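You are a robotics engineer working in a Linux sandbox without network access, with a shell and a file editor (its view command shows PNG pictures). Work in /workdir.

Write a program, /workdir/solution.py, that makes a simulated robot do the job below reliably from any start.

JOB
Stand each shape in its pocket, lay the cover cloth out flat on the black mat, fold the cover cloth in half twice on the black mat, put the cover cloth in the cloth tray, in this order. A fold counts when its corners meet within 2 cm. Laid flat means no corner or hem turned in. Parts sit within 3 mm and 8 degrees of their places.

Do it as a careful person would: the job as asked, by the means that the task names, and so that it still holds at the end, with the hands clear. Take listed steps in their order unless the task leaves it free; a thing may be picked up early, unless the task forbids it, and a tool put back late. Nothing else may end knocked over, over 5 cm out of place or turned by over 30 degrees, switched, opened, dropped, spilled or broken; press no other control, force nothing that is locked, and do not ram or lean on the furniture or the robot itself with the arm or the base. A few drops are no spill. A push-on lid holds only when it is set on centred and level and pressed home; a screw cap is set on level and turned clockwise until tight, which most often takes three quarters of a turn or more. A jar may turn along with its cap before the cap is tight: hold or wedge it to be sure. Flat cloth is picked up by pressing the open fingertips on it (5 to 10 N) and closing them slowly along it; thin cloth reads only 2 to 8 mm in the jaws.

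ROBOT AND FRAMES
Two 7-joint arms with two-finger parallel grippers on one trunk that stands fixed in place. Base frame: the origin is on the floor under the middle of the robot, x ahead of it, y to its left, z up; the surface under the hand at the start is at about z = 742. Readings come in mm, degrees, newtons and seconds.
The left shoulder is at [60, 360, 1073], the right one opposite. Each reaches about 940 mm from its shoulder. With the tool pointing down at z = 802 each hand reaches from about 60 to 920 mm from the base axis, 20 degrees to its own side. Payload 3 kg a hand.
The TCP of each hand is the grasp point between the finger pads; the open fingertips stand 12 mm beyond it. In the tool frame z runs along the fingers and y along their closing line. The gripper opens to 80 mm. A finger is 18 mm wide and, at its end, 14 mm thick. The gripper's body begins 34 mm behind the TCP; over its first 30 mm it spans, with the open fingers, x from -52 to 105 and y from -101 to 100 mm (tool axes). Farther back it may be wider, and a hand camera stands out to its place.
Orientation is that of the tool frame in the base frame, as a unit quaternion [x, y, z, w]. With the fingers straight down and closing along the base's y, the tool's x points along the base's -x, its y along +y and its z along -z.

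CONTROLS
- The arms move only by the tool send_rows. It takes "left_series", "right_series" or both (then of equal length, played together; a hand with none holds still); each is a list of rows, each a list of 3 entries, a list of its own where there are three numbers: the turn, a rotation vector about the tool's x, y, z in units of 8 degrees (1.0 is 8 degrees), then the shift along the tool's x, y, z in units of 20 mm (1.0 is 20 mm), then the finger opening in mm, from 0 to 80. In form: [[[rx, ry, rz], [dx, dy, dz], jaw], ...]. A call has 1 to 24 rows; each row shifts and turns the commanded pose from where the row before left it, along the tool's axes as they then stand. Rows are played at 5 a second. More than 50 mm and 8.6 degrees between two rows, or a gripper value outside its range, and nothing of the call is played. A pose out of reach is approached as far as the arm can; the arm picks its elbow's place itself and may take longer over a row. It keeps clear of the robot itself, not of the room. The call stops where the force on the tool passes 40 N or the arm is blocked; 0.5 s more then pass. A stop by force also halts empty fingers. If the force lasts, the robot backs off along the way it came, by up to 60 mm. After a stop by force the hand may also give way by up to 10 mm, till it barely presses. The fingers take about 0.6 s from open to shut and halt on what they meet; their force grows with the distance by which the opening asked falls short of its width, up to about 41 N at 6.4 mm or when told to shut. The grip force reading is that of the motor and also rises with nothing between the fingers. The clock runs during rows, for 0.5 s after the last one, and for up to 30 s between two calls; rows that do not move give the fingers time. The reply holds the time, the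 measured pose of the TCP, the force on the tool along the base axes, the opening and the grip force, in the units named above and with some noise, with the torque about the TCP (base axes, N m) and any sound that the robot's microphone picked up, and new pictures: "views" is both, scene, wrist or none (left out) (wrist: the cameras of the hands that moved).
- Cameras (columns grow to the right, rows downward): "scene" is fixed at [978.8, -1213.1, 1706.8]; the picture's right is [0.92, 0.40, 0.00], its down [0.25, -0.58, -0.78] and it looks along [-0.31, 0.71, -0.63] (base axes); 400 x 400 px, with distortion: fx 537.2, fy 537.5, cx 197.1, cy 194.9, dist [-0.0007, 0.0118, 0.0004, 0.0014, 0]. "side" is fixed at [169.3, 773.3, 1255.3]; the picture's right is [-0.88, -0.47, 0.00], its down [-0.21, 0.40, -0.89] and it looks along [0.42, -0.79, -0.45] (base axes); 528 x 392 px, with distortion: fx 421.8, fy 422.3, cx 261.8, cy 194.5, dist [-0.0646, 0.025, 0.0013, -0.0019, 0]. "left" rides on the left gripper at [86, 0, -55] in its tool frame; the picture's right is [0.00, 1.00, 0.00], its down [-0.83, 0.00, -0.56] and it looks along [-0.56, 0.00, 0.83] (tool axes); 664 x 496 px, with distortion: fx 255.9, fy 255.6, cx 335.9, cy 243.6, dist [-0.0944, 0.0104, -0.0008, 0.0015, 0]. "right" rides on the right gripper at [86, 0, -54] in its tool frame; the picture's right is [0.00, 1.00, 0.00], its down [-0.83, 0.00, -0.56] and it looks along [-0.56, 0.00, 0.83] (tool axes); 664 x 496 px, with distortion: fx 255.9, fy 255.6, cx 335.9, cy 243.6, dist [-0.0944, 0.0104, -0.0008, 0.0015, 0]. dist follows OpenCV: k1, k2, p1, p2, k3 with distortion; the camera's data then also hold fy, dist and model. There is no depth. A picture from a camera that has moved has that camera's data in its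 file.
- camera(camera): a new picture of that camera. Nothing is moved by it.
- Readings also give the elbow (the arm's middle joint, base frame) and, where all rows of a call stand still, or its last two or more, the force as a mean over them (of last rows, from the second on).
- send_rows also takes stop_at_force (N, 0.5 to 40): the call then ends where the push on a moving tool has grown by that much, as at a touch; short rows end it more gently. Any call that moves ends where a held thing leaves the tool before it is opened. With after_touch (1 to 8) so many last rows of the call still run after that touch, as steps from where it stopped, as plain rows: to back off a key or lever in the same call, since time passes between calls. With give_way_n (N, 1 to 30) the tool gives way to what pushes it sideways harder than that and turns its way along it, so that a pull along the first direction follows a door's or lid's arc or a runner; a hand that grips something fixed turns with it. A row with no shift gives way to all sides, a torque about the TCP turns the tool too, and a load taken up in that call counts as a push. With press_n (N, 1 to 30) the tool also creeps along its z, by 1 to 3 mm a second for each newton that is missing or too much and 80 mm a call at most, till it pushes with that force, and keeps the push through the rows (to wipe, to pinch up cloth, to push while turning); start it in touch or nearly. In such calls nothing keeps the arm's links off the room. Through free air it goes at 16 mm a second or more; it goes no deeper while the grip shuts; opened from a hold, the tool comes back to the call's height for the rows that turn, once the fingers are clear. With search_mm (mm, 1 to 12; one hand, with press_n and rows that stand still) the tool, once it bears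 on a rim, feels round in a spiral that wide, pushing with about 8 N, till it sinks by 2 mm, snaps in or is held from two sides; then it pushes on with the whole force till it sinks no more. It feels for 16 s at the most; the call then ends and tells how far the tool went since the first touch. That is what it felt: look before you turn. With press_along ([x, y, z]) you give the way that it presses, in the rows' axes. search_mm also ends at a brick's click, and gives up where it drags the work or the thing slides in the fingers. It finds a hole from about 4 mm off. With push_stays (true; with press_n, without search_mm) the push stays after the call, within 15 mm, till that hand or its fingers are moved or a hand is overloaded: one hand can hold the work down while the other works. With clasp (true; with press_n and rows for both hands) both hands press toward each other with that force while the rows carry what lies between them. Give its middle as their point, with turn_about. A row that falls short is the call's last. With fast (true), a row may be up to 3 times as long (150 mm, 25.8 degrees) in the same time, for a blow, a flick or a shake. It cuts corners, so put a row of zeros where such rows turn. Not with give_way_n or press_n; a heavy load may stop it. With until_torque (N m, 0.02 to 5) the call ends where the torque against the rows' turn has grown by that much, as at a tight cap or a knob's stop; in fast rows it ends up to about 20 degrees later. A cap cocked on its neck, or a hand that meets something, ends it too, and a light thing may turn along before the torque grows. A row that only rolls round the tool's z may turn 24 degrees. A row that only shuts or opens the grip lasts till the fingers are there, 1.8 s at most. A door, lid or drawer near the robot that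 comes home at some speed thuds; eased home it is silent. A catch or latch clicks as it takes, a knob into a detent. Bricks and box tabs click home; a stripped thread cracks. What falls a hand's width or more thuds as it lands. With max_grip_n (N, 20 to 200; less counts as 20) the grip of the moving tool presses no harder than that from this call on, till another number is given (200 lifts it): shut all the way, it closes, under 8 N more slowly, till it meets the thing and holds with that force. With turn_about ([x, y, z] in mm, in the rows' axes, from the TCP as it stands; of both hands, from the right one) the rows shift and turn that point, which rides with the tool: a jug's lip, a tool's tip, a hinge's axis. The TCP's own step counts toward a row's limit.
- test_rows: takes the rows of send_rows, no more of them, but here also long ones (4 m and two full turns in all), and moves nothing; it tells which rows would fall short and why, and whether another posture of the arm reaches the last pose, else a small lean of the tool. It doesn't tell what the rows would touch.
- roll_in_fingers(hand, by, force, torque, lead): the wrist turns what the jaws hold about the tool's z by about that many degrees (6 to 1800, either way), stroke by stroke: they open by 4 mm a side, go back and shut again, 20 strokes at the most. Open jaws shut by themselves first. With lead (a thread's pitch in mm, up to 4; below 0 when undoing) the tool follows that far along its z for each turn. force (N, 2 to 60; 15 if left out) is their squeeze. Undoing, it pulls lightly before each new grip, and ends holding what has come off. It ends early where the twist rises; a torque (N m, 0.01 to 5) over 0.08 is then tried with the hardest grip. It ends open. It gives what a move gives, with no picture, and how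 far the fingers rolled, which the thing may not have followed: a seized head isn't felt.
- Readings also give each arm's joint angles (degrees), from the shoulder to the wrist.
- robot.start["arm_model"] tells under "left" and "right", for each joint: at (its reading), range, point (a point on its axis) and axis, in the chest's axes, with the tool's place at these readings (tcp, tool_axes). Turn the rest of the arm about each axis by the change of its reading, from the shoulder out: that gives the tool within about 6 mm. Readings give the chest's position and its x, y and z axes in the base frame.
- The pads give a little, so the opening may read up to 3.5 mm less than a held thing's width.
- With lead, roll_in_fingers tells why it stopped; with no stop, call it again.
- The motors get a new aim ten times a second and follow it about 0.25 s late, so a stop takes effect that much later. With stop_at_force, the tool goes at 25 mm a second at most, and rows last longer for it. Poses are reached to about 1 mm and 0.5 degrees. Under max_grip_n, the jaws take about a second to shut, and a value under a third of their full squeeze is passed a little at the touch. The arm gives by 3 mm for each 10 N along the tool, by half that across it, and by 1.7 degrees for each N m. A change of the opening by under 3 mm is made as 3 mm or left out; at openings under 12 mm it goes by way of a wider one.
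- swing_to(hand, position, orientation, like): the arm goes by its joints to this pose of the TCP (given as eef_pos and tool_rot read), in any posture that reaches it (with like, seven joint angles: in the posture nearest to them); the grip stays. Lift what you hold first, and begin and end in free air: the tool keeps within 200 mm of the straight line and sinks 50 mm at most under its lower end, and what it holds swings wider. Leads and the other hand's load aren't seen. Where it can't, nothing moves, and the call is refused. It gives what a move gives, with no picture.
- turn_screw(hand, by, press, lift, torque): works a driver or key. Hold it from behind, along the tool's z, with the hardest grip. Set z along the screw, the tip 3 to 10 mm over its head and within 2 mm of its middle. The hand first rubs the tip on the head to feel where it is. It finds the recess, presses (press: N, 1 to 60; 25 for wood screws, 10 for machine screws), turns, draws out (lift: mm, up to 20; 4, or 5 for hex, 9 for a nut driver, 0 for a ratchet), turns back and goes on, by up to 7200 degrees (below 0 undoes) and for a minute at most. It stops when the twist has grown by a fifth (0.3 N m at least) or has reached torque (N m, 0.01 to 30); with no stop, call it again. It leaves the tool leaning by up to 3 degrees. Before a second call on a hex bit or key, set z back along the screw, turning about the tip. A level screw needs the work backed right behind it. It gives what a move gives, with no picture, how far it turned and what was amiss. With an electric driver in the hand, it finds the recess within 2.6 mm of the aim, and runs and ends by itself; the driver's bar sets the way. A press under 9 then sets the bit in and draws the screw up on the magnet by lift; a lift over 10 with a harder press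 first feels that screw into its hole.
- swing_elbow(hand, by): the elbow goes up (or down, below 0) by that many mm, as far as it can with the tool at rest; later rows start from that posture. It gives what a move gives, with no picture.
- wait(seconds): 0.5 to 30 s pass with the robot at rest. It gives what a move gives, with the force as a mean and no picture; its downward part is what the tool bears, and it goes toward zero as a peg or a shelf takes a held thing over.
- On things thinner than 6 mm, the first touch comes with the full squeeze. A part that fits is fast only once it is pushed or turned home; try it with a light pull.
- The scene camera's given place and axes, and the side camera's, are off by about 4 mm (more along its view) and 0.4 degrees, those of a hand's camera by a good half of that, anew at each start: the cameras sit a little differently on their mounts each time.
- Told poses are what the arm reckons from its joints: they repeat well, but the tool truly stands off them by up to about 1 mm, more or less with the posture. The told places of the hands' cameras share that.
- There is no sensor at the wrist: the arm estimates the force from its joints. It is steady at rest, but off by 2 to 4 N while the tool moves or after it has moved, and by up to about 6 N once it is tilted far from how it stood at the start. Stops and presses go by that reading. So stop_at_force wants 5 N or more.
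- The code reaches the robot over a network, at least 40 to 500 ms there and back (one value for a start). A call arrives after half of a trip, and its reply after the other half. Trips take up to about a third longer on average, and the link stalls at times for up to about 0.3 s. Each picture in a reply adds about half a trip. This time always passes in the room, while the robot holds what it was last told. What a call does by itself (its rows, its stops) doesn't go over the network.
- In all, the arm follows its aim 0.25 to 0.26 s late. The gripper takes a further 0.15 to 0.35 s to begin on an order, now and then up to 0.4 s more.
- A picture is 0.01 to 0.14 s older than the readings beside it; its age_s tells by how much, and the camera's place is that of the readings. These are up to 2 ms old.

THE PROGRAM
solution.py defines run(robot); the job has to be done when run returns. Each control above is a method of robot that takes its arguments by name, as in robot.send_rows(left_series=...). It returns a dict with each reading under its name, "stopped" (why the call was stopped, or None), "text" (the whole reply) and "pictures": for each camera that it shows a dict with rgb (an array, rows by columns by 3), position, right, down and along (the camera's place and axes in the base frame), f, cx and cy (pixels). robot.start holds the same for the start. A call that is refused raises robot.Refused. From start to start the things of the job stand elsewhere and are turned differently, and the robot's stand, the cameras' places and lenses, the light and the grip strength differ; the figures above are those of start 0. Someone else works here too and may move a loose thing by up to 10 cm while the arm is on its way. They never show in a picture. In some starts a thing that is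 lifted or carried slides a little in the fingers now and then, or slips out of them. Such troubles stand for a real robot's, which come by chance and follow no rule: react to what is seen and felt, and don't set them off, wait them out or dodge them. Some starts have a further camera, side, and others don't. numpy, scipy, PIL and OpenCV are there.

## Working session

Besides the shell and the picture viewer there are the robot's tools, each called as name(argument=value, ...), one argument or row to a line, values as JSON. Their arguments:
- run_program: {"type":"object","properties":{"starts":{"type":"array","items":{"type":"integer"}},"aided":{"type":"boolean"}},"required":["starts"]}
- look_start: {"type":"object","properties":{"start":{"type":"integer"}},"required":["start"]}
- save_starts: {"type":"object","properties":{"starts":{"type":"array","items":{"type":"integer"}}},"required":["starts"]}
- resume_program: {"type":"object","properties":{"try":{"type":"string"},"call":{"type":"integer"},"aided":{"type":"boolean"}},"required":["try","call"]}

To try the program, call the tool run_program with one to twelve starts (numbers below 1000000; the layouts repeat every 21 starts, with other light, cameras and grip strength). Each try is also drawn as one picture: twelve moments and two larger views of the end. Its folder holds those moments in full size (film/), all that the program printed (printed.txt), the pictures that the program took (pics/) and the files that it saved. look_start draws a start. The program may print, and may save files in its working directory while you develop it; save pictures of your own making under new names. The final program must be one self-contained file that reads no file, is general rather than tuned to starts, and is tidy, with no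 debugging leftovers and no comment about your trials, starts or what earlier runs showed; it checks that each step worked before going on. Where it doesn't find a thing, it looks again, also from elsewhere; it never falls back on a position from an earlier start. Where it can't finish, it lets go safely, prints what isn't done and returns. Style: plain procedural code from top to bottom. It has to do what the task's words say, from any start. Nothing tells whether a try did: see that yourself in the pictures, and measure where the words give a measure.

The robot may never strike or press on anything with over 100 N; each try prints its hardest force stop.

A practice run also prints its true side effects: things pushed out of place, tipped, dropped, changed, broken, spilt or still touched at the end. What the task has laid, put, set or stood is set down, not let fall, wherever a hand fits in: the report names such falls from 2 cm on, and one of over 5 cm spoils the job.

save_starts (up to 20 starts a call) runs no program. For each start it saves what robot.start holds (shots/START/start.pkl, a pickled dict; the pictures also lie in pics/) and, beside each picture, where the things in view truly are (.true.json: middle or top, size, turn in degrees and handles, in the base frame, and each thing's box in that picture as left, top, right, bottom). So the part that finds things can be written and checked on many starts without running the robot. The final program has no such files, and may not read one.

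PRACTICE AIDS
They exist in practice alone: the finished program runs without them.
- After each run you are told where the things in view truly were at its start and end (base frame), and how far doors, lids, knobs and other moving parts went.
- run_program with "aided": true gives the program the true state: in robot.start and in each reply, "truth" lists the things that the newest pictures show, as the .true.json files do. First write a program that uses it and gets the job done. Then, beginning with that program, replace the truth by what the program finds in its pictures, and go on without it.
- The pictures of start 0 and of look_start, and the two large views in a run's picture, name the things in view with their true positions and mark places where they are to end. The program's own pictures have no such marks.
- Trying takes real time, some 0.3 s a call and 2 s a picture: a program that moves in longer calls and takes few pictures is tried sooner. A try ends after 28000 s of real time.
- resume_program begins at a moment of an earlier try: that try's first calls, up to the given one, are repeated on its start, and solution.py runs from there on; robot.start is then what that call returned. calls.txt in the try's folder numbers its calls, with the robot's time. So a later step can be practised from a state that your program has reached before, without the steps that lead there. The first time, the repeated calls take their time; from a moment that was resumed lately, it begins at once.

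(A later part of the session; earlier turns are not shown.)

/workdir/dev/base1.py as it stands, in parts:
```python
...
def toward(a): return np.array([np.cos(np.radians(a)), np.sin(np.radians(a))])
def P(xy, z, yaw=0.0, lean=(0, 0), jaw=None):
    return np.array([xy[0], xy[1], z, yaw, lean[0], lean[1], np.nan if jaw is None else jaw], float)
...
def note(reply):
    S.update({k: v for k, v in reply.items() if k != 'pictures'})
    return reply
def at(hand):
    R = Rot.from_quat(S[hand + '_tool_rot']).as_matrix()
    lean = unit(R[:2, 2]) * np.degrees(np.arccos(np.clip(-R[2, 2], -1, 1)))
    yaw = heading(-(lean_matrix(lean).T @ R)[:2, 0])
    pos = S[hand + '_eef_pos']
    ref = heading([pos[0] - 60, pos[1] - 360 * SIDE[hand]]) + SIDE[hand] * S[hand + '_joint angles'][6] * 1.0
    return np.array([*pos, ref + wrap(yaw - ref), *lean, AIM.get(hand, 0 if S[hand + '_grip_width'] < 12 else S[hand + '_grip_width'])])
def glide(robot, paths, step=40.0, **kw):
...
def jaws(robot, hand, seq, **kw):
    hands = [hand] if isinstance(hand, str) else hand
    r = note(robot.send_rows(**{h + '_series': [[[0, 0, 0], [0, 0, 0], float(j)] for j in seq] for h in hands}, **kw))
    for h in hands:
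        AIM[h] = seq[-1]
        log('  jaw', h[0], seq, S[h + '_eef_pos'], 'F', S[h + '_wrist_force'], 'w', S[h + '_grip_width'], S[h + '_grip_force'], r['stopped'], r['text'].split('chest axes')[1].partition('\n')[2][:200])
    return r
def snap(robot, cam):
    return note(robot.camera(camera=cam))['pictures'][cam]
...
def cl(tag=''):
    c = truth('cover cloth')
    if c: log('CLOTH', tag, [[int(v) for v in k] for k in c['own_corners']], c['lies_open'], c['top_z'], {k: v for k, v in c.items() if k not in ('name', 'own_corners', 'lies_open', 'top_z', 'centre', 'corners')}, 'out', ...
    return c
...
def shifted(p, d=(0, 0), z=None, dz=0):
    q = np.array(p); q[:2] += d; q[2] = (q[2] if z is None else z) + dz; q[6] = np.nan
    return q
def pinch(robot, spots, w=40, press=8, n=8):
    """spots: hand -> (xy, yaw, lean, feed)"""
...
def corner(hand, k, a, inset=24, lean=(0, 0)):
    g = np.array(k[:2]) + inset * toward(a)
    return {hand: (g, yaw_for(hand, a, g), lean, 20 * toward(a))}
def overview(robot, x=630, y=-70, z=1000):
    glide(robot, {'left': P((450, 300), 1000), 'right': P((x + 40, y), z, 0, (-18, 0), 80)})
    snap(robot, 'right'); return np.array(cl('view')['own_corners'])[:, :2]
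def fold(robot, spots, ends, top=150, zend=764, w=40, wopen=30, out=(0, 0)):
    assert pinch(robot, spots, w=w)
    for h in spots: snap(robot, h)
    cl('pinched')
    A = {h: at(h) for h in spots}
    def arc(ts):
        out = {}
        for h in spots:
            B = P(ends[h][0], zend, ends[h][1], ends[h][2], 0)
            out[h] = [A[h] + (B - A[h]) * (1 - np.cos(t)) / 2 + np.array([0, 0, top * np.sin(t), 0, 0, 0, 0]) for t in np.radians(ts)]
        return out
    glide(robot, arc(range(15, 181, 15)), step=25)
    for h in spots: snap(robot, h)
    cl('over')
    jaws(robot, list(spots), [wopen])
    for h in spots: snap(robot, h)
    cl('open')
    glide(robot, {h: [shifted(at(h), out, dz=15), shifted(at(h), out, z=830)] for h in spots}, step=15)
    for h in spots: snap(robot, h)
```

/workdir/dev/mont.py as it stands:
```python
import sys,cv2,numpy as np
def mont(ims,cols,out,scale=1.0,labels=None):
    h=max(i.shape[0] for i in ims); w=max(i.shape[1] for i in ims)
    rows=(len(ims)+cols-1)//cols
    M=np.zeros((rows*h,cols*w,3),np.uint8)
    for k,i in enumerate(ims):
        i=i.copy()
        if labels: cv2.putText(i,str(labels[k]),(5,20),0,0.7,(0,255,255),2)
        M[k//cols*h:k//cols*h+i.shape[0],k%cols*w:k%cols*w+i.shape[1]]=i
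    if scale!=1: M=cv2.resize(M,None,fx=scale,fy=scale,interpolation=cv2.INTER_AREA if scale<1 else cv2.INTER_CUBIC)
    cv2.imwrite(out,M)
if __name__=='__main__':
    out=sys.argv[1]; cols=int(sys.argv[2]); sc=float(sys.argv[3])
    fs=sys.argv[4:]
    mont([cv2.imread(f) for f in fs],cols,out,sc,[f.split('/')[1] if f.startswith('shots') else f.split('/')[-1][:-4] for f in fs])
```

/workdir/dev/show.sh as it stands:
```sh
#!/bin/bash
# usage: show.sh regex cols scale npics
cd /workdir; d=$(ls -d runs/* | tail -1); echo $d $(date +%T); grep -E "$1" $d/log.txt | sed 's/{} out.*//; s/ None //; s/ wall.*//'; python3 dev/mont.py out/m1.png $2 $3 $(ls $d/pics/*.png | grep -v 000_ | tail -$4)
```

View /workdir/out/m1.png

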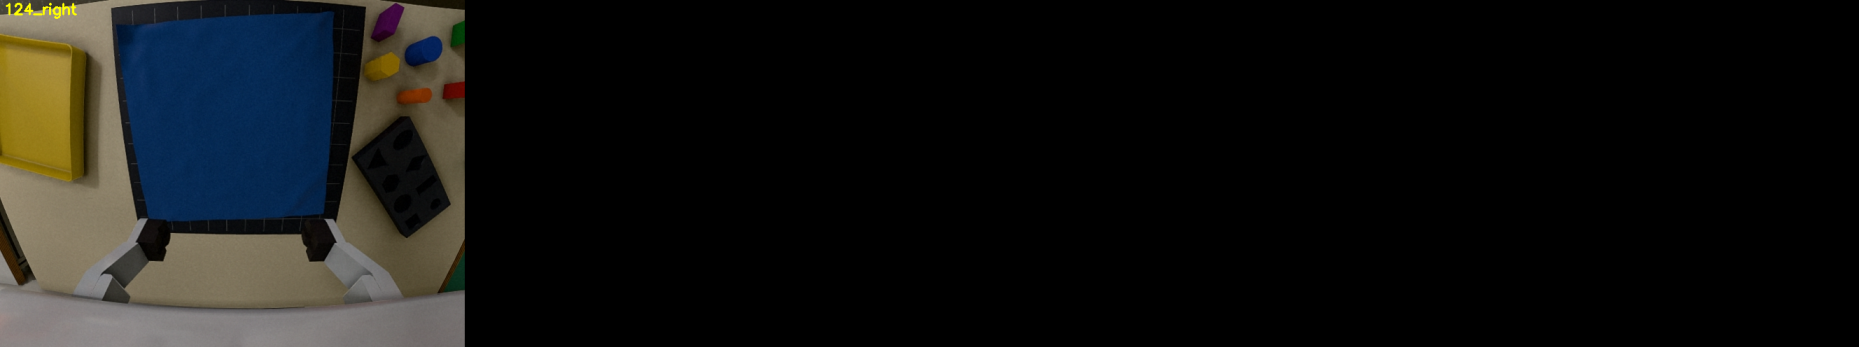

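```bash
cd /workdir; cat > dev/e10.py <<'E'
def run(robot):
    note(robot.start)
    K = np.array(cl('start')['own_corners'])[:, :2]
    g = K[1] + 24 * toward(49)
    glide(robot, {'right': [P(g, 850, 49, (0, 0), 40), P(g, 759, 49, (0, 0), 40)]})
    jaws(robot, 'right', [40] * 6, press_n=8)
    snap(robot, 'right')
    for w in (30, 20, 12, 6, 0):
        jaws(robot, 'right', [w]); snap(robot, 'right')
    glide(robot, {'right': shifted(at('right'), (10, 10), z=770)}); snap(robot, 'right'); cl()
    glide(robot, {'right': shifted(at('right'), (10, 10), z=800)}); snap(robot, 'right'); cl()
E
cat dev/base1.py dev/e10.py > solution.py
cat > dev/crop.py <<'E'
import sys,cv2,numpy as np,glob
from mont import mont
d=sorted(glob.glob('/workdir/runs/*'))[-1]
n,cols,x0,y0,x1,y1=map(int,sys.argv[1:7]); sc=float(sys.argv[7])
fs=sorted(glob.glob(d+'/pics/*.png'))[-n:]
mont([np.clip(cv2.imread(f)[y0:y1,x0:x1]*1.7,0,255).astype(np.uint8) for f in fs],cols,'/workdir/out/m1.png',sc,[f.split('/')[-1][:5] for f in fs])
E
```

```text
(no output)
```

resume_program(
  try="010_start5",
  call=94,
  aided=true,
)

```text
start 5: the program ran to its end; ended at 170 s after 17 calls; force stops 0; side effects: none; picture: runs/012_start5/film.png
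truly, at the start (base frame, mm): shape board middle [726.0, 286.0, 750.0], turned -138.0 degrees; square prism middle [538.0, 350.0, 762.0], turned 6.0 degrees; thick cylinder middle [480.0, 256.0, 758.0], turned -84.0 degrees; hexagonal prism middle [514.0, 175.0, 761.0], turned 121.0 degrees; triangular prism middle [444.0, 339.0, 760.0], turned -114.0 degrees; thin cylinder middle [558.0, 244.0, 765.0], turned 81.0 degrees; flat slab middle [442.0, 179.0, 758.0], turned -108.0 degrees; diamond prism middle [512.0, 408.0, 760.0], turned -23.0 degrees; oval prism middle [674.0, 461.0, 759.0], turned -97.0 degrees; cover cloth middle [652.0, -38.0, 763.0], its own corners [[544.0, 43.0, 750.0], [596.0, -104.0, 743.0], [652.0, -55.0, 793.0], [719.0, 68.0, 743.0]], 28% lying open; black mat top [630.0, -70.0, 742.0], turned -90.0 degrees; cloth tray top [572.0, -492.0, 744.0], turned -102.0 degrees; cloth tray middle [572.0, -492.0, 757.0], turned -102.0 degrees
truly, at the end (base frame, mm): shape board middle [726.0, 286.0, 750.0], turned -138.0 degrees; square prism middle [538.0, 350.0, 762.0], turned 6.0 degrees; thick cylinder middle [480.0, 256.0, 758.0], turned -84.0 degrees; hexagonal prism middle [514.0, 175.0, 761.0], turned 121.0 degrees; triangular prism middle [444.0, 339.0, 760.0], turned -114.0 degrees; thin cylinder middle [558.0, 244.0, 765.0], turned 81.0 degrees; flat slab middle [442.0, 179.0, 758.0], turned -108.0 degrees; diamond prism middle [512.0, 408.0, 760.0], turned -23.0 degrees; oval prism middle [674.0, 461.0, 759.0], turned -97.0 degrees; cover cloth middle [617.0, -89.0, 743.0], its own corners [[419.0, 85.0, 743.0], [442.0, -275.0, 750.0], [805.0, -268.0, 743.0], [793.0, 108.0, 743.0]], 97% lying open; black mat top [630.0, -70.0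, 742.0], turned -90.0 degrees; cloth tray top [572.0, -492.0, 744.0], turned -102.0 degrees; cloth tray middle [572.0, -492.0, 757.0], turned -102.0 degrees
```

```bash
cd /workdir; dev/show.sh "CLOTH|stopped|jaw|mv" 4 0.7 9; python3 dev/crop.py 8 4 216 230 456 430 1.7
```

```text
runs/012_start5 09:54:33
 155.3 CLOTH start [[425, 93, 743], [450, -268, 765], [817, -259, 743], [798, 116, 743]] 0.99 765.0 
 158.2   mv r [466, -250, 759, 49, 0, 0, 40] err [-0.3, -0.1, 0.5, 0.1] F [0.6, -0.7, 3.1] w 40.0 0.0
 160.0   jaw r [40, 40, 40, 40, 40, 40] [465.7, -249.8, 755.9] F [-0.5, -0.6, 6.5] w 40.0 0.1
 161.4   jaw r [30] [466.1, -249.6, 755.9] F [-0.5, -1.0, 7.3] w 30.1 0.5
 163.5   jaw r [20] [465.8, -249.5, 755.9] F [-0.1, 0.8, 7.4] w 19.4 0.0
 164.7   jaw r [12] [466.7, -249.8, 755.7] F [0.6, 0.4, 7.1] w 11.7 0.5
 166.1   jaw r [6] [466.5, -249.9, 755.7] F [0.9, 0.1, 7.8] w 5.4 0.0
 167.5   jaw r [0] [466.4, -249.8, 755.7] F [1.3, 0.0, 8.0] w 0.0 28.0
 168.5   mv r [476, -240, 770, 49, 0, 0, 0] err [-0.3, -0.6, -1.6, -0.2] F [0.1, 0.0, 0.6] w 0.0 28.3
 168.5 CLOTH  [[419, 85, 743], [442, -275, 750], [805, -268, 743], [793, 108, 743]] 0.97 754.0 
 169.5   mv r [486, -230, 800, 49, 0, 0, 0] err [0.0, 0.1, -0.5, 0.0] F [0.5, -1.3, 1.7] w 0.0 28.4
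 169.5 CLOTH  [[419, 85, 743], [442, -275, 750], [805, -268, 743], [793, 108, 743]] 0.97 754.0 
```

View /workdir/out/m1.png

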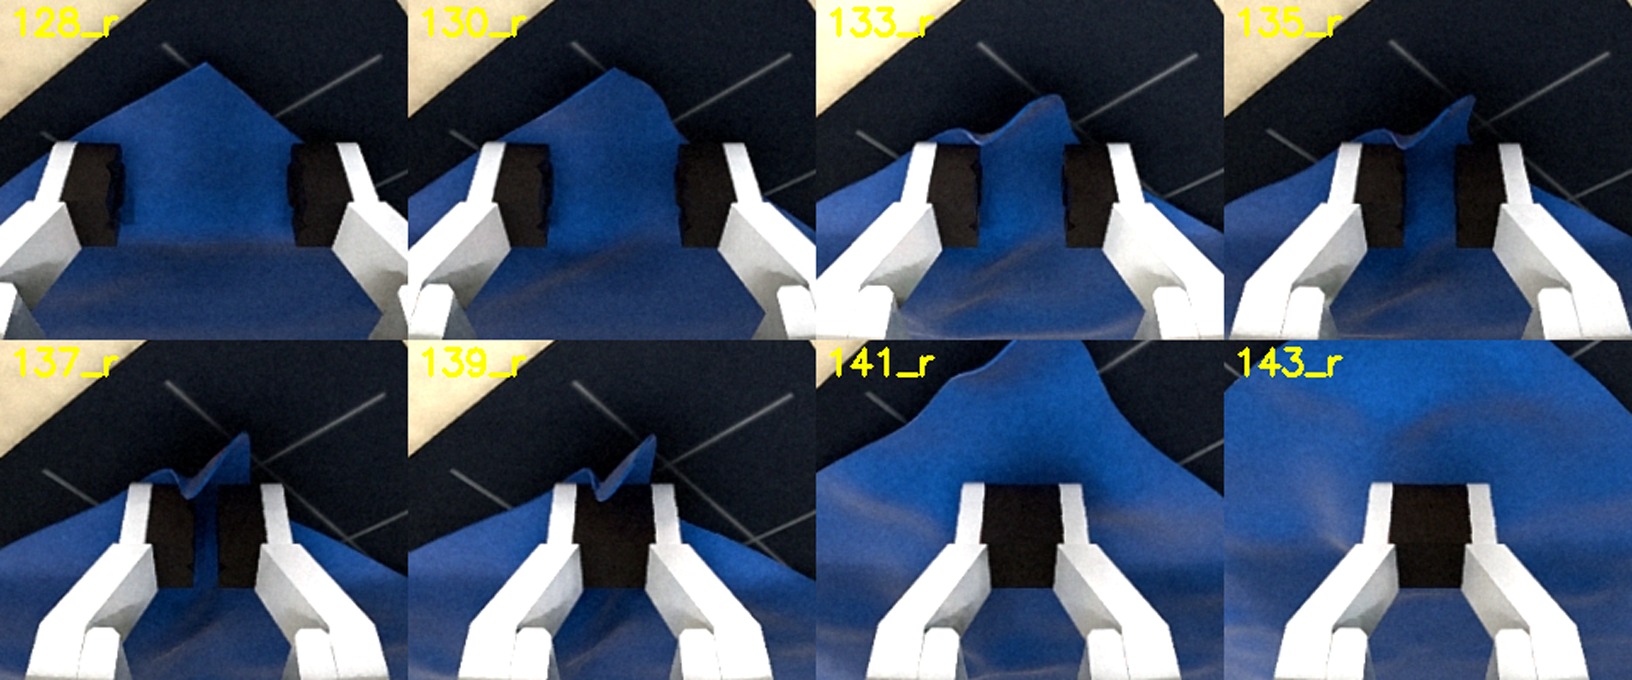

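```bash
cd /workdir; cat > dev/e9.py <<'E'
def run(robot):
    note(robot.start)
    K = np.array(cl('start')['own_corners'])[:, :2]
    glide(robot, {'left': P(K[0], 900), 'right': P(K[1], 900)})
    fold(robot, {**corner('left', K[0], -41), 'right': (K[1] + [8, 30], 4, (0, 0), (0, 20))},
         {'left': (K[3] + [-17, -33], -135, (-25, 0)), 'right': (K[2] + [-10, 45], 4, (-35, 0))})
    overview(robot, 700, -70, 920)
E
sed -i 's/    assert pinch(robot, spots, w=w)/    pinch(robot, spots, w=w)/' dev/base1.py
cat dev/base1.py dev/e9.py > solution.py
```

```text
(no output)
```

resume_program(
  try="010_start5",
  call=94,
  aided=true,
)

```text
start 5: the program ran to its end; ended at 178 s after 18 calls; force stops 0; side effects: none; picture: runs/013_start5/film.png
truly, at the start (base frame, mm): shape board middle [726.0, 286.0, 750.0], turned -138.0 degrees; square prism middle [538.0, 350.0, 762.0], turned 6.0 degrees; thick cylinder middle [480.0, 256.0, 758.0], turned -84.0 degrees; hexagonal prism middle [514.0, 175.0, 761.0], turned 121.0 degrees; triangular prism middle [444.0, 339.0, 760.0], turned -114.0 degrees; thin cylinder middle [558.0, 244.0, 765.0], turned 81.0 degrees; flat slab middle [442.0, 179.0, 758.0], turned -108.0 degrees; diamond prism middle [512.0, 408.0, 760.0], turned -23.0 degrees; oval prism middle [674.0, 461.0, 759.0], turned -97.0 degrees; cover cloth middle [652.0, -38.0, 763.0], its own corners [[544.0, 43.0, 750.0], [596.0, -104.0, 743.0], [652.0, -55.0, 793.0], [719.0, 68.0, 743.0]], 28% lying open; black mat top [630.0, -70.0, 742.0], turned -90.0 degrees; cloth tray top [572.0, -492.0, 744.0], turned -102.0 degrees; cloth tray middle [572.0, -492.0, 757.0], turned -102.0 degrees
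truly, at the end (base frame, mm): shape board middle [726.0, 286.0, 750.0], turned -138.0 degrees; square prism middle [538.0, 350.0, 762.0], turned 6.0 degrees; thick cylinder middle [480.0, 256.0, 758.0], turned -84.0 degrees; hexagonal prism middle [514.0, 175.0, 761.0], turned 121.0 degrees; triangular prism middle [444.0, 339.0, 760.0], turned -114.0 degrees; thin cylinder middle [558.0, 244.0, 765.0], turned 81.0 degrees; flat slab middle [442.0, 179.0, 758.0], turned -108.0 degrees; diamond prism middle [512.0, 408.0, 760.0], turned -23.0 degrees; oval prism middle [674.0, 461.0, 759.0], turned -97.0 degrees; cover cloth middle [732.0, -78.0, 746.0], its own corners [[691.0, 89.0, 747.0], [690.0, -237.0, 747.0], [802.0, -266.0, 743.0], [796.0, 110.0, 743.0]], 39% lying open; black mat top [630.0, -70.0, 742.0], turned -90.0 degrees; cloth tray top [572.0, -492.0, 744.0], turned -102.0 degrees
```

```bash
/workdir/dev/show.sh "CLOTH|stopped|jaw|FLAT| 764," 4 0.7 9
```

```text
runs/013_start5 09:56:20
 155.3 CLOTH start [[425, 93, 743], [450, -268, 765], [817, -259, 743], [798, 116, 743]] 0.99 765.0 
 161.6   jaw l [40, 40, 40, 40, 40, 40] [443.8, 78.1, 755.0] F [0.5, 1.6, 7.5] w 40.0 0.0
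 161.6   jaw r [40, 40, 40, 40, 40, 40] [458.0, -237.5, 755.7] F [-3.1, 0.5, 11.3] w 40.0 0.1
 164.6   jaw l [0] [458.5, 64.9, 755.0] F [-0.3, 1.2, 8.1] w 2.3 18.3
 164.6   jaw r [0] [458.2, -218.1, 756.2] F [-0.4, -1.8, 9.2] w 1.8 16.1
 164.6 CLOTH pinched [[440, 81, 751], [452, -242, 742], [802, -267, 743], [794, 110, 743]] 0.89 764.0 
 169.5   mv l [781, 83, 764, -135, -25, 0, 0] err [-47.4, -1.7, 101.5, 14.1] F [0.7, 0.1, -0.4] w 2.5 18.9
 169.5   mv r [807, -214, 764, 4, -35, 0, 0] err [-64.7, -0.5, 109.9, -0.3] F [0.3, -1.2, 2.3] w 2.0 16.1
 169.5 CLOTH over [[744, 104, 858], [729, -236, 847], [802, -266, 743], [794, 110, 743]] 0.38 874.0 
 171.1   jaw l [30] [733.6, 81.2, 866.0] F [0.8, 0.6, -1.0] w 30.4 0.0
 171.1   jaw r [30] [742.1, -214.2, 873.6] F [0.3, -1.9, 2.5] w 29.9 0.1
 171.1 CLOTH open [[691, 89, 747], [690, -237, 747], [802, -266, 743], [796, 110, 743]] 0.39 768.0 
 177.9 CLOTH view [[691, 89, 747], [690, -237, 747], [802, -266, 743], [796, 110, 743]] 0.39 768.0 
```

View /workdir/out/m1.png

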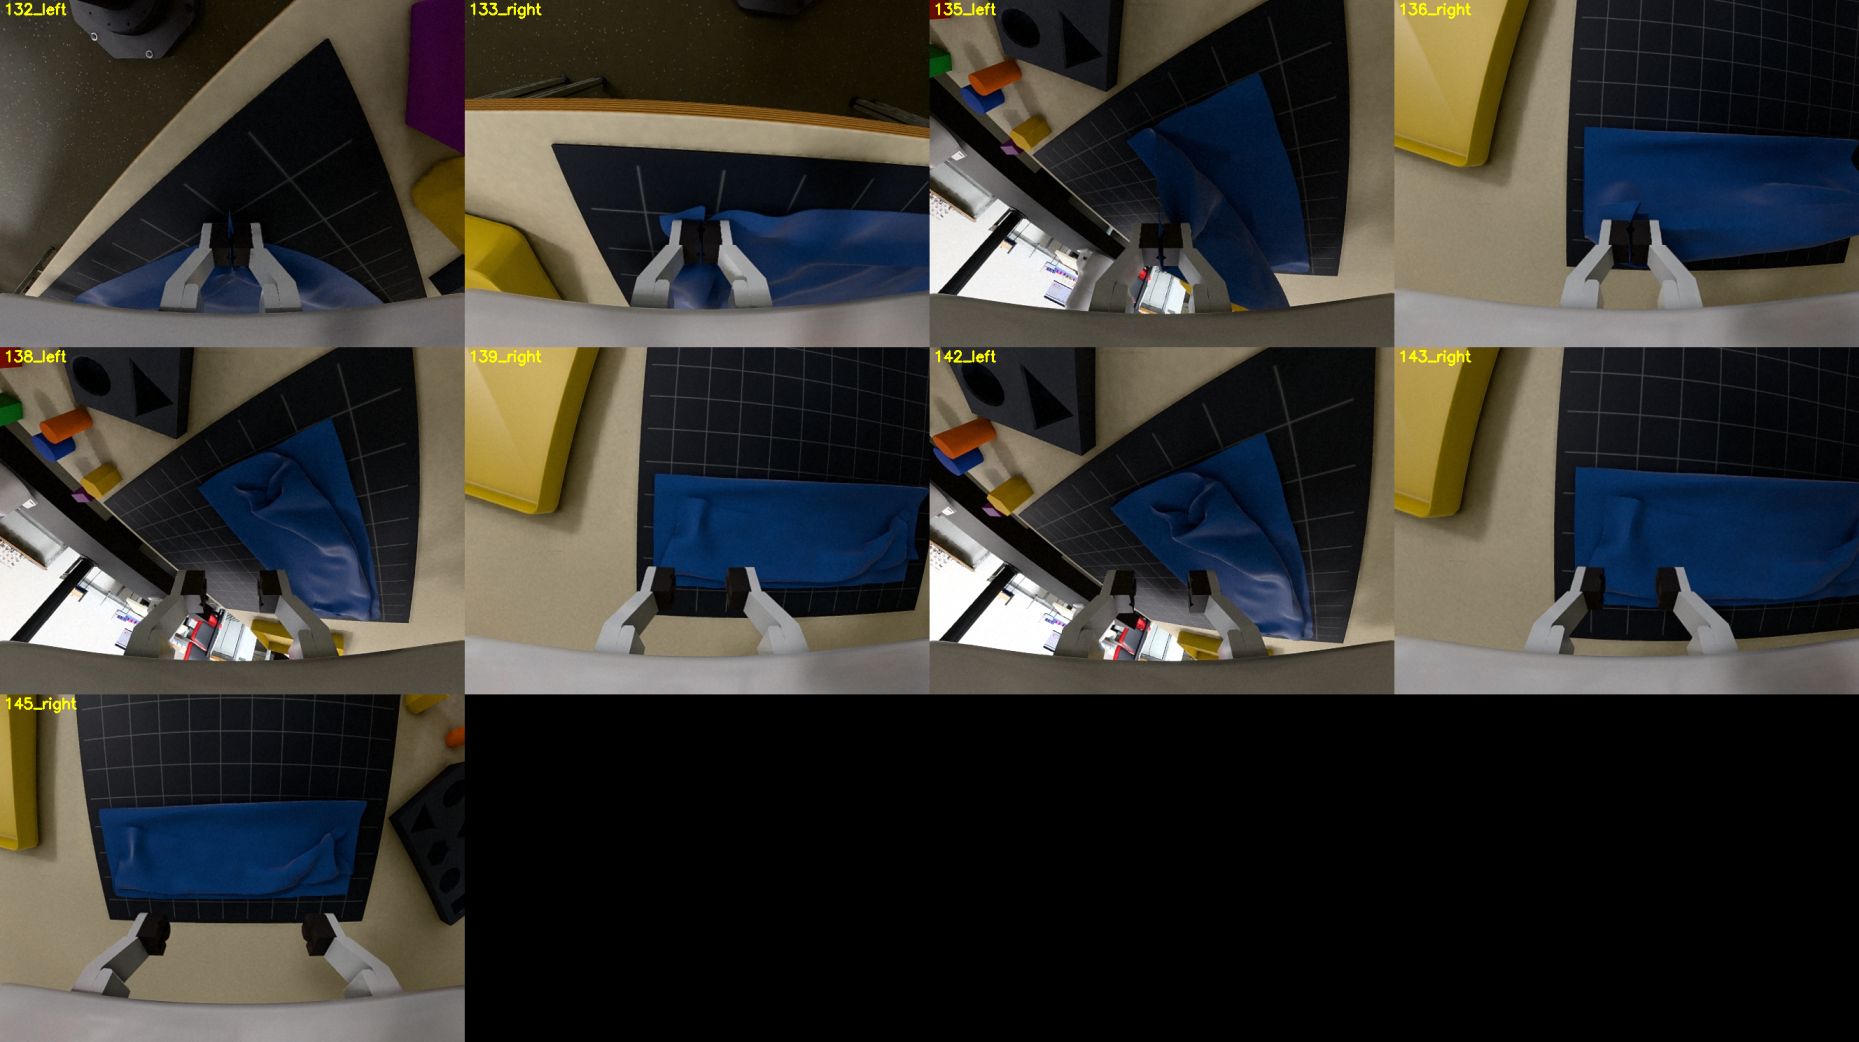

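```bash
cd /workdir; python3 - <<'E'
s=open('dev/base1.py').read()
s=s.replace("""    cl('pinched')
""","""    cl('pinched')
    if pull:
        glide(robot, {h: shifted(at(h), pull, z=790) for h in spots}, step=25)
        snap(robot, 'scene')
    ends = ends(np.array(cl('pulled')['own_corners'])[:, :2])
""").replace("out=(0, 0)):","out=(0, 0), pull=None):")
open('dev/base1.py','w').write(s)
E
cat > dev/e9.py <<'E'
def run(robot):
    note(robot.start)
    K = np.array(cl('start')['own_corners'])[:, :2]
    glide(robot, {'left': P(K[0], 900), 'right': P(K[1], 900)})
    fold(robot, {**corner('left', K[0], -41), 'right': (K[1] + [8, 30], 4, (0, 0), (0, 20))},
         lambda K: {'left': (K[3] + [-17, -33], -135, (-25, 0)), 'right': (K[2] + [-10, 45], 4, (-25, 0))}, pull=(-130, 0))
    overview(robot, 580, -70, 920)
E
cat dev/base1.py dev/e9.py > solution.py
```

```text
(no output)
```

resume_program(
  try="010_start5",
  call=94,
  aided=true,
)

```text
start 5: the program ran to its end; ended at 181 s after 20 calls; force stops 0; side effects: none; picture: runs/014_start5/film.png
truly, at the start (base frame, mm): shape board middle [726.0, 286.0, 750.0], turned -138.0 degrees; square prism middle [538.0, 350.0, 762.0], turned 6.0 degrees; thick cylinder middle [480.0, 256.0, 758.0], turned -84.0 degrees; hexagonal prism middle [514.0, 175.0, 761.0], turned 121.0 degrees; triangular prism middle [444.0, 339.0, 760.0], turned -114.0 degrees; thin cylinder middle [558.0, 244.0, 765.0], turned 81.0 degrees; flat slab middle [442.0, 179.0, 758.0], turned -108.0 degrees; diamond prism middle [512.0, 408.0, 760.0], turned -23.0 degrees; oval prism middle [674.0, 461.0, 759.0], turned -97.0 degrees; cover cloth middle [652.0, -38.0, 763.0], its own corners [[544.0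, 43.0, 750.0], [596.0, -104.0, 743.0], [652.0, -55.0, 793.0], [719.0, 68.0, 743.0]], 28% lying open; black mat top [630.0, -70.0, 742.0], turned -90.0 degrees; cloth tray top [572.0, -492.0, 744.0], turned -102.0 degrees; cloth tray middle [572.0, -492.0, 757.0], turned -102.0 degrees
truly, at the end (base frame, mm): shape board middle [726.0, 286.0, 750.0], turned -138.0 degrees; square prism middle [538.0, 350.0, 762.0], turned 6.0 degrees; thick cylinder middle [480.0, 256.0, 758.0], turned -84.0 degrees; hexagonal prism middle [514.0, 175.0, 761.0], turned 121.0 degrees; triangular prism middle [444.0, 339.0, 760.0], turned -114.0 degrees; thin cylinder middle [558.0, 244.0, 765.0], turned 81.0 degrees; flat slab middle [442.0, 179.0, 758.0], turned -108.0 degrees; diamond prism middle [512.0, 408.0, 760.0], turned -23.0 degrees; oval prism middle [674.0, 461.0, 759.0], turned -97.0 degrees; cover cloth middle [608.0, -86.0, 746.0], its own corners [[646.0, 88.0, 763.0], [636.0, -248.0, 745.0], [653.0, -272.0, 743.0], [666.0, 98.0, 743.0]], 42% lying open; black mat top [630.0, -70.0, 742.0], turned -90.0 degrees; cloth tray top [572.0, -492.0, 744.0], turned -102.0 degrees
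```

```bash
/workdir/dev/show.sh "CLOTH|stopped|jaw|FLAT| 764," 4 0.7 7
```

```text
runs/014_start5 09:58:41
 155.3 CLOTH start [[425, 93, 743], [450, -268, 765], [817, -259, 743], [798, 116, 743]] 0.99 765.0 
 161.6   jaw l [40, 40, 40, 40, 40, 40] [443.8, 78.1, 755.0] F [0.5, 1.6, 7.5] w 40.0 0.0
 161.6   jaw r [40, 40, 40, 40, 40, 40] [458.0, -237.5, 755.7] F [-3.1, 0.5, 11.3] w 40.0 0.1
 164.6   jaw l [0] [458.5, 64.9, 755.0] F [-0.3, 1.2, 8.1] w 2.3 18.3
 164.6   jaw r [0] [458.2, -218.1, 756.2] F [-0.4, -1.8, 9.2] w 1.8 16.1
 164.6 CLOTH pinched [[440, 81, 751], [452, -242, 742], [802, -267, 743], [794, 110, 743]] 0.89 764.0 
 166.8 CLOTH pulled [[310, 81, 783], [329, -241, 762], [665, -272, 743], [666, 103, 743]] 0.88 792.0 
 172.6   mv l [649, 70, 764, -135, -25, 0, 0] err [-0.6, -0.4, 1.4, 0.0] F [-0.3, 0.1, -0.8] w 2.5 18.7
 172.6   mv r [655, -227, 764, 4, -25, 0, 0] err [-0.6, 0.2, -0.6, 0.1] F [0.1, -0.4, 1.6] w 1.8 16.5
 172.6 CLOTH over [[663, 89, 755], [641, -249, 746], [653, -272, 743], [659, 103, 743]] 0.42 775.0 
 174.2   jaw l [30] [648.4, 70.0, 765.5] F [0.0, 1.3, -0.2] w 30.4 0.0
 174.2   jaw r [30] [654.0, -227.0, 762.9] F [0.1, -0.7, 2.3] w 29.9 0.1
 174.2 CLOTH open [[664, 83, 755], [636, -248, 745], [653, -272, 743], [667, 96, 743]] 0.42 776.0 
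 181.0 CLOTH view [[646, 88, 763], [636, -248, 745], [653, -272, 743], [666, 98, 743]] 0.42 774.0 
```

View /workdir/out/m1.png

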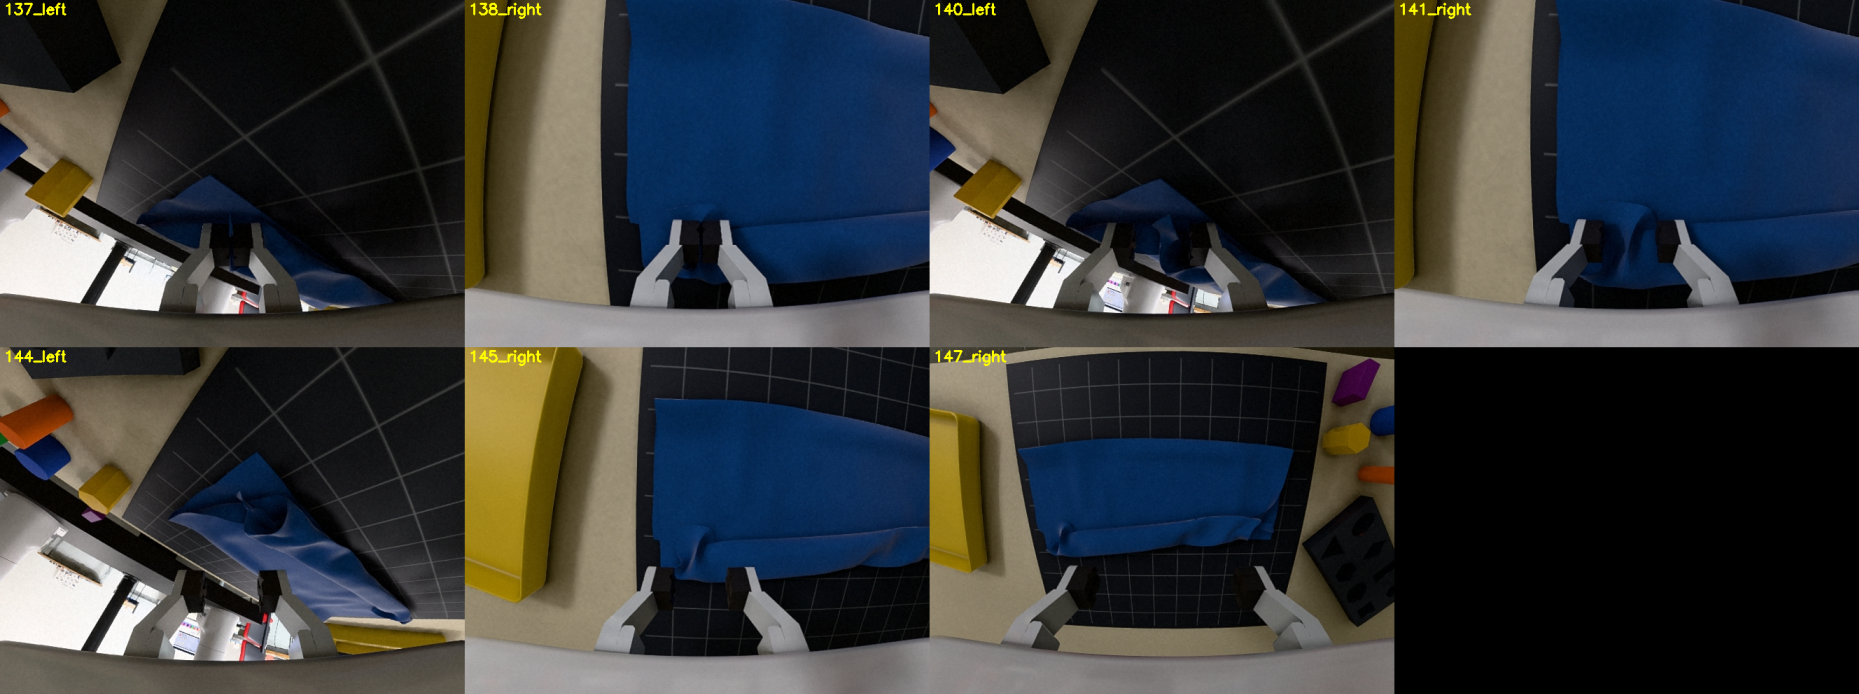

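```bash
cd /workdir; python3 - <<'E'
s=open('dev/base1.py').read()
s=s[:s.index('def fold(')]
s+='''def fold(robot, spots, ends, prof=((0.2, 60), (0.45, 110), (0.6, 80), (0.85, 12), (1, 0)), zend=763, w=40, wopen=30, out=(0, 0), pull=None):
    pinch(robot, spots, w=w)
    for h in spots: snap(robot, h)
    cl('pinched')
    if pull:
        glide(robot, {h: shifted(at(h), pull, z=790) for h in spots}, step=25)
        snap(robot, 'scene')
    ends = ends(np.array(cl('pulled')['own_corners'])[:, :2])
    paths = {}
    for h in spots:
        A = shifted(at(h), z=zend); B = P(ends[h][0], zend, ends[h][1], ends[h][2])
        paths[h] = [shifted(A + (B - A) * f, dz=z) for f, z in prof]
    glide(robot, paths, step=20)
    for h in spots: snap(robot, h)
    cl('over')
    jaws(robot, list(spots), [wopen])
    for h in spots: snap(robot, h)
    cl('open')
    glide(robot, {h: [shifted(at(h), out, dz=3), shifted(at(h), out, z=830)] for h in spots}, step=15)
    for h in spots: snap(robot, h)
'''
open('dev/base1.py','w').write(s)
E
cat > dev/e9.py <<'E'
def run(robot):
    note(robot.start)
    K = np.array(cl('start')['own_corners'])[:, :2]
    glide(robot, {'left': P(K[0], 900), 'right': P(K[1], 900)})
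    fold(robot, {'left': (K[0] + [1, -25], 4, (0, 0), (0, -20)), 'right': (K[1] + [-5, 25], 4, (0, 0), (0, 20))},
         lambda K: {'left': (K[3] + [-5, -40], 4, (-25, 0)), 'right': (K[2] + [-5, 40], 4, (-25, 0))}, pull=(-130, 0), out=(25, 0))
    overview(robot, 580, -70, 920)
E
cat dev/base1.py dev/e9.py > solution.py
```

```text
(no output)
```

resume_program(
  try="010_start5",
  call=94,
  aided=true,
)

```text
start 5: the program ran to its end; ended at 182 s after 20 calls; force stops 0; side effects: none; picture: runs/015_start5/film.png
truly, at the start (base frame, mm): shape board middle [726.0, 286.0, 750.0], turned -138.0 degrees; square prism middle [538.0, 350.0, 762.0], turned 6.0 degrees; thick cylinder middle [480.0, 256.0, 758.0], turned -84.0 degrees; hexagonal prism middle [514.0, 175.0, 761.0], turned 121.0 degrees; triangular prism middle [444.0, 339.0, 760.0], turned -114.0 degrees; thin cylinder middle [558.0, 244.0, 765.0], turned 81.0 degrees; flat slab middle [442.0, 179.0, 758.0], turned -108.0 degrees; diamond prism middle [512.0, 408.0, 760.0], turned -23.0 degrees; oval prism middle [674.0, 461.0, 759.0], turned -97.0 degrees; cover cloth middle [652.0, -38.0, 763.0], its own corners [[544.0, 43.0, 750.0], [596.0, -104.0, 743.0], [652.0, -55.0, 793.0], [719.0, 68.0, 743.0]], 28% lying open; black mat top [630.0, -70.0, 742.0], turned -90.0 degrees; cloth tray top [572.0, -492.0, 744.0], turned -102.0 degrees; cloth tray middle [572.0, -492.0, 757.0], turned -102.0 degrees
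truly, at the end (base frame, mm): shape board middle [726.0, 286.0, 750.0], turned -138.0 degrees; square prism middle [538.0, 350.0, 762.0], turned 6.0 degrees; thick cylinder middle [480.0, 256.0, 758.0], turned -84.0 degrees; hexagonal prism middle [514.0, 175.0, 761.0], turned 121.0 degrees; triangular prism middle [444.0, 339.0, 760.0], turned -114.0 degrees; thin cylinder middle [558.0, 244.0, 765.0], turned 81.0 degrees; flat slab middle [442.0, 179.0, 758.0], turned -108.0 degrees; diamond prism middle [512.0, 408.0, 760.0], turned -23.0 degrees; oval prism middle [674.0, 461.0, 759.0], turned -97.0 degrees; cover cloth middle [612.0, -80.0, 745.0], its own corners [[693.0, 96.0, 762.0], [662.0, -229.0, 756.0], [708.0, -257.0, 743.0], [679.0, 112.0, 743.0]], 47% lying open; black mat top [630.0, -70.0, 742.0], turned -90.0 degrees; cloth tray top [572.0, -492.0, 744.0], turned -102.0 degrees
```

```bash
cd /workdir; dev/show.sh "CLOTH|stopped|jaw . .0|FLAT| 763," 4 0.7 7; python3 dev/crop.py 10 5 106 100 566 420 0.8
```

```text
runs/015_start5 10:01:06
 155.3 CLOTH start [[425, 93, 743], [450, -268, 765], [817, -259, 743], [798, 116, 743]] 0.99 765.0 
 164.6   jaw l [0] [426.9, 49.3, 755.1] F [0.8, 2.3, 8.1] w 1.6 40.8
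 164.6   jaw r [0] [446.0, -222.5, 755.8] F [-1.9, -1.4, 6.6] w 2.0 16.8
 164.6 CLOTH pinched [[425, 62, 742], [455, -233, 742], [810, -261, 743], [796, 116, 743]] 0.94 764.0 
 166.7 CLOTH pulled [[295, 50, 758], [326, -232, 769], [673, -263, 743], [662, 113, 743]] 0.92 793.0 
 172.3   mv l [657, 73, 763, 4, -25, 0, 0] err [-0.2, -2.2, -0.5, -0.1] F [-1.0, -5.2, -1.1] w 1.6 41.1
 172.3   mv r [668, -223, 763, 4, -25, 0, 0] err [0.3, 4.1, 0.2, 0.2] F [-1.5, 5.9, 7.4] w 2.0 17.0
 172.3 CLOTH over [[642, 73, 743], [670, -229, 744], [708, -258, 743], [678, 114, 743]] 0.47 763.0 
 175.2 CLOTH open [[641, 89, 749], [656, -229, 747], [708, -256, 743], [680, 112, 743]] 0.47 763.0 
 181.4 CLOTH view [[693, 96, 762], [662, -229, 756], [708, -257, 743], [679, 112, 743]] 0.47 765.0 
```

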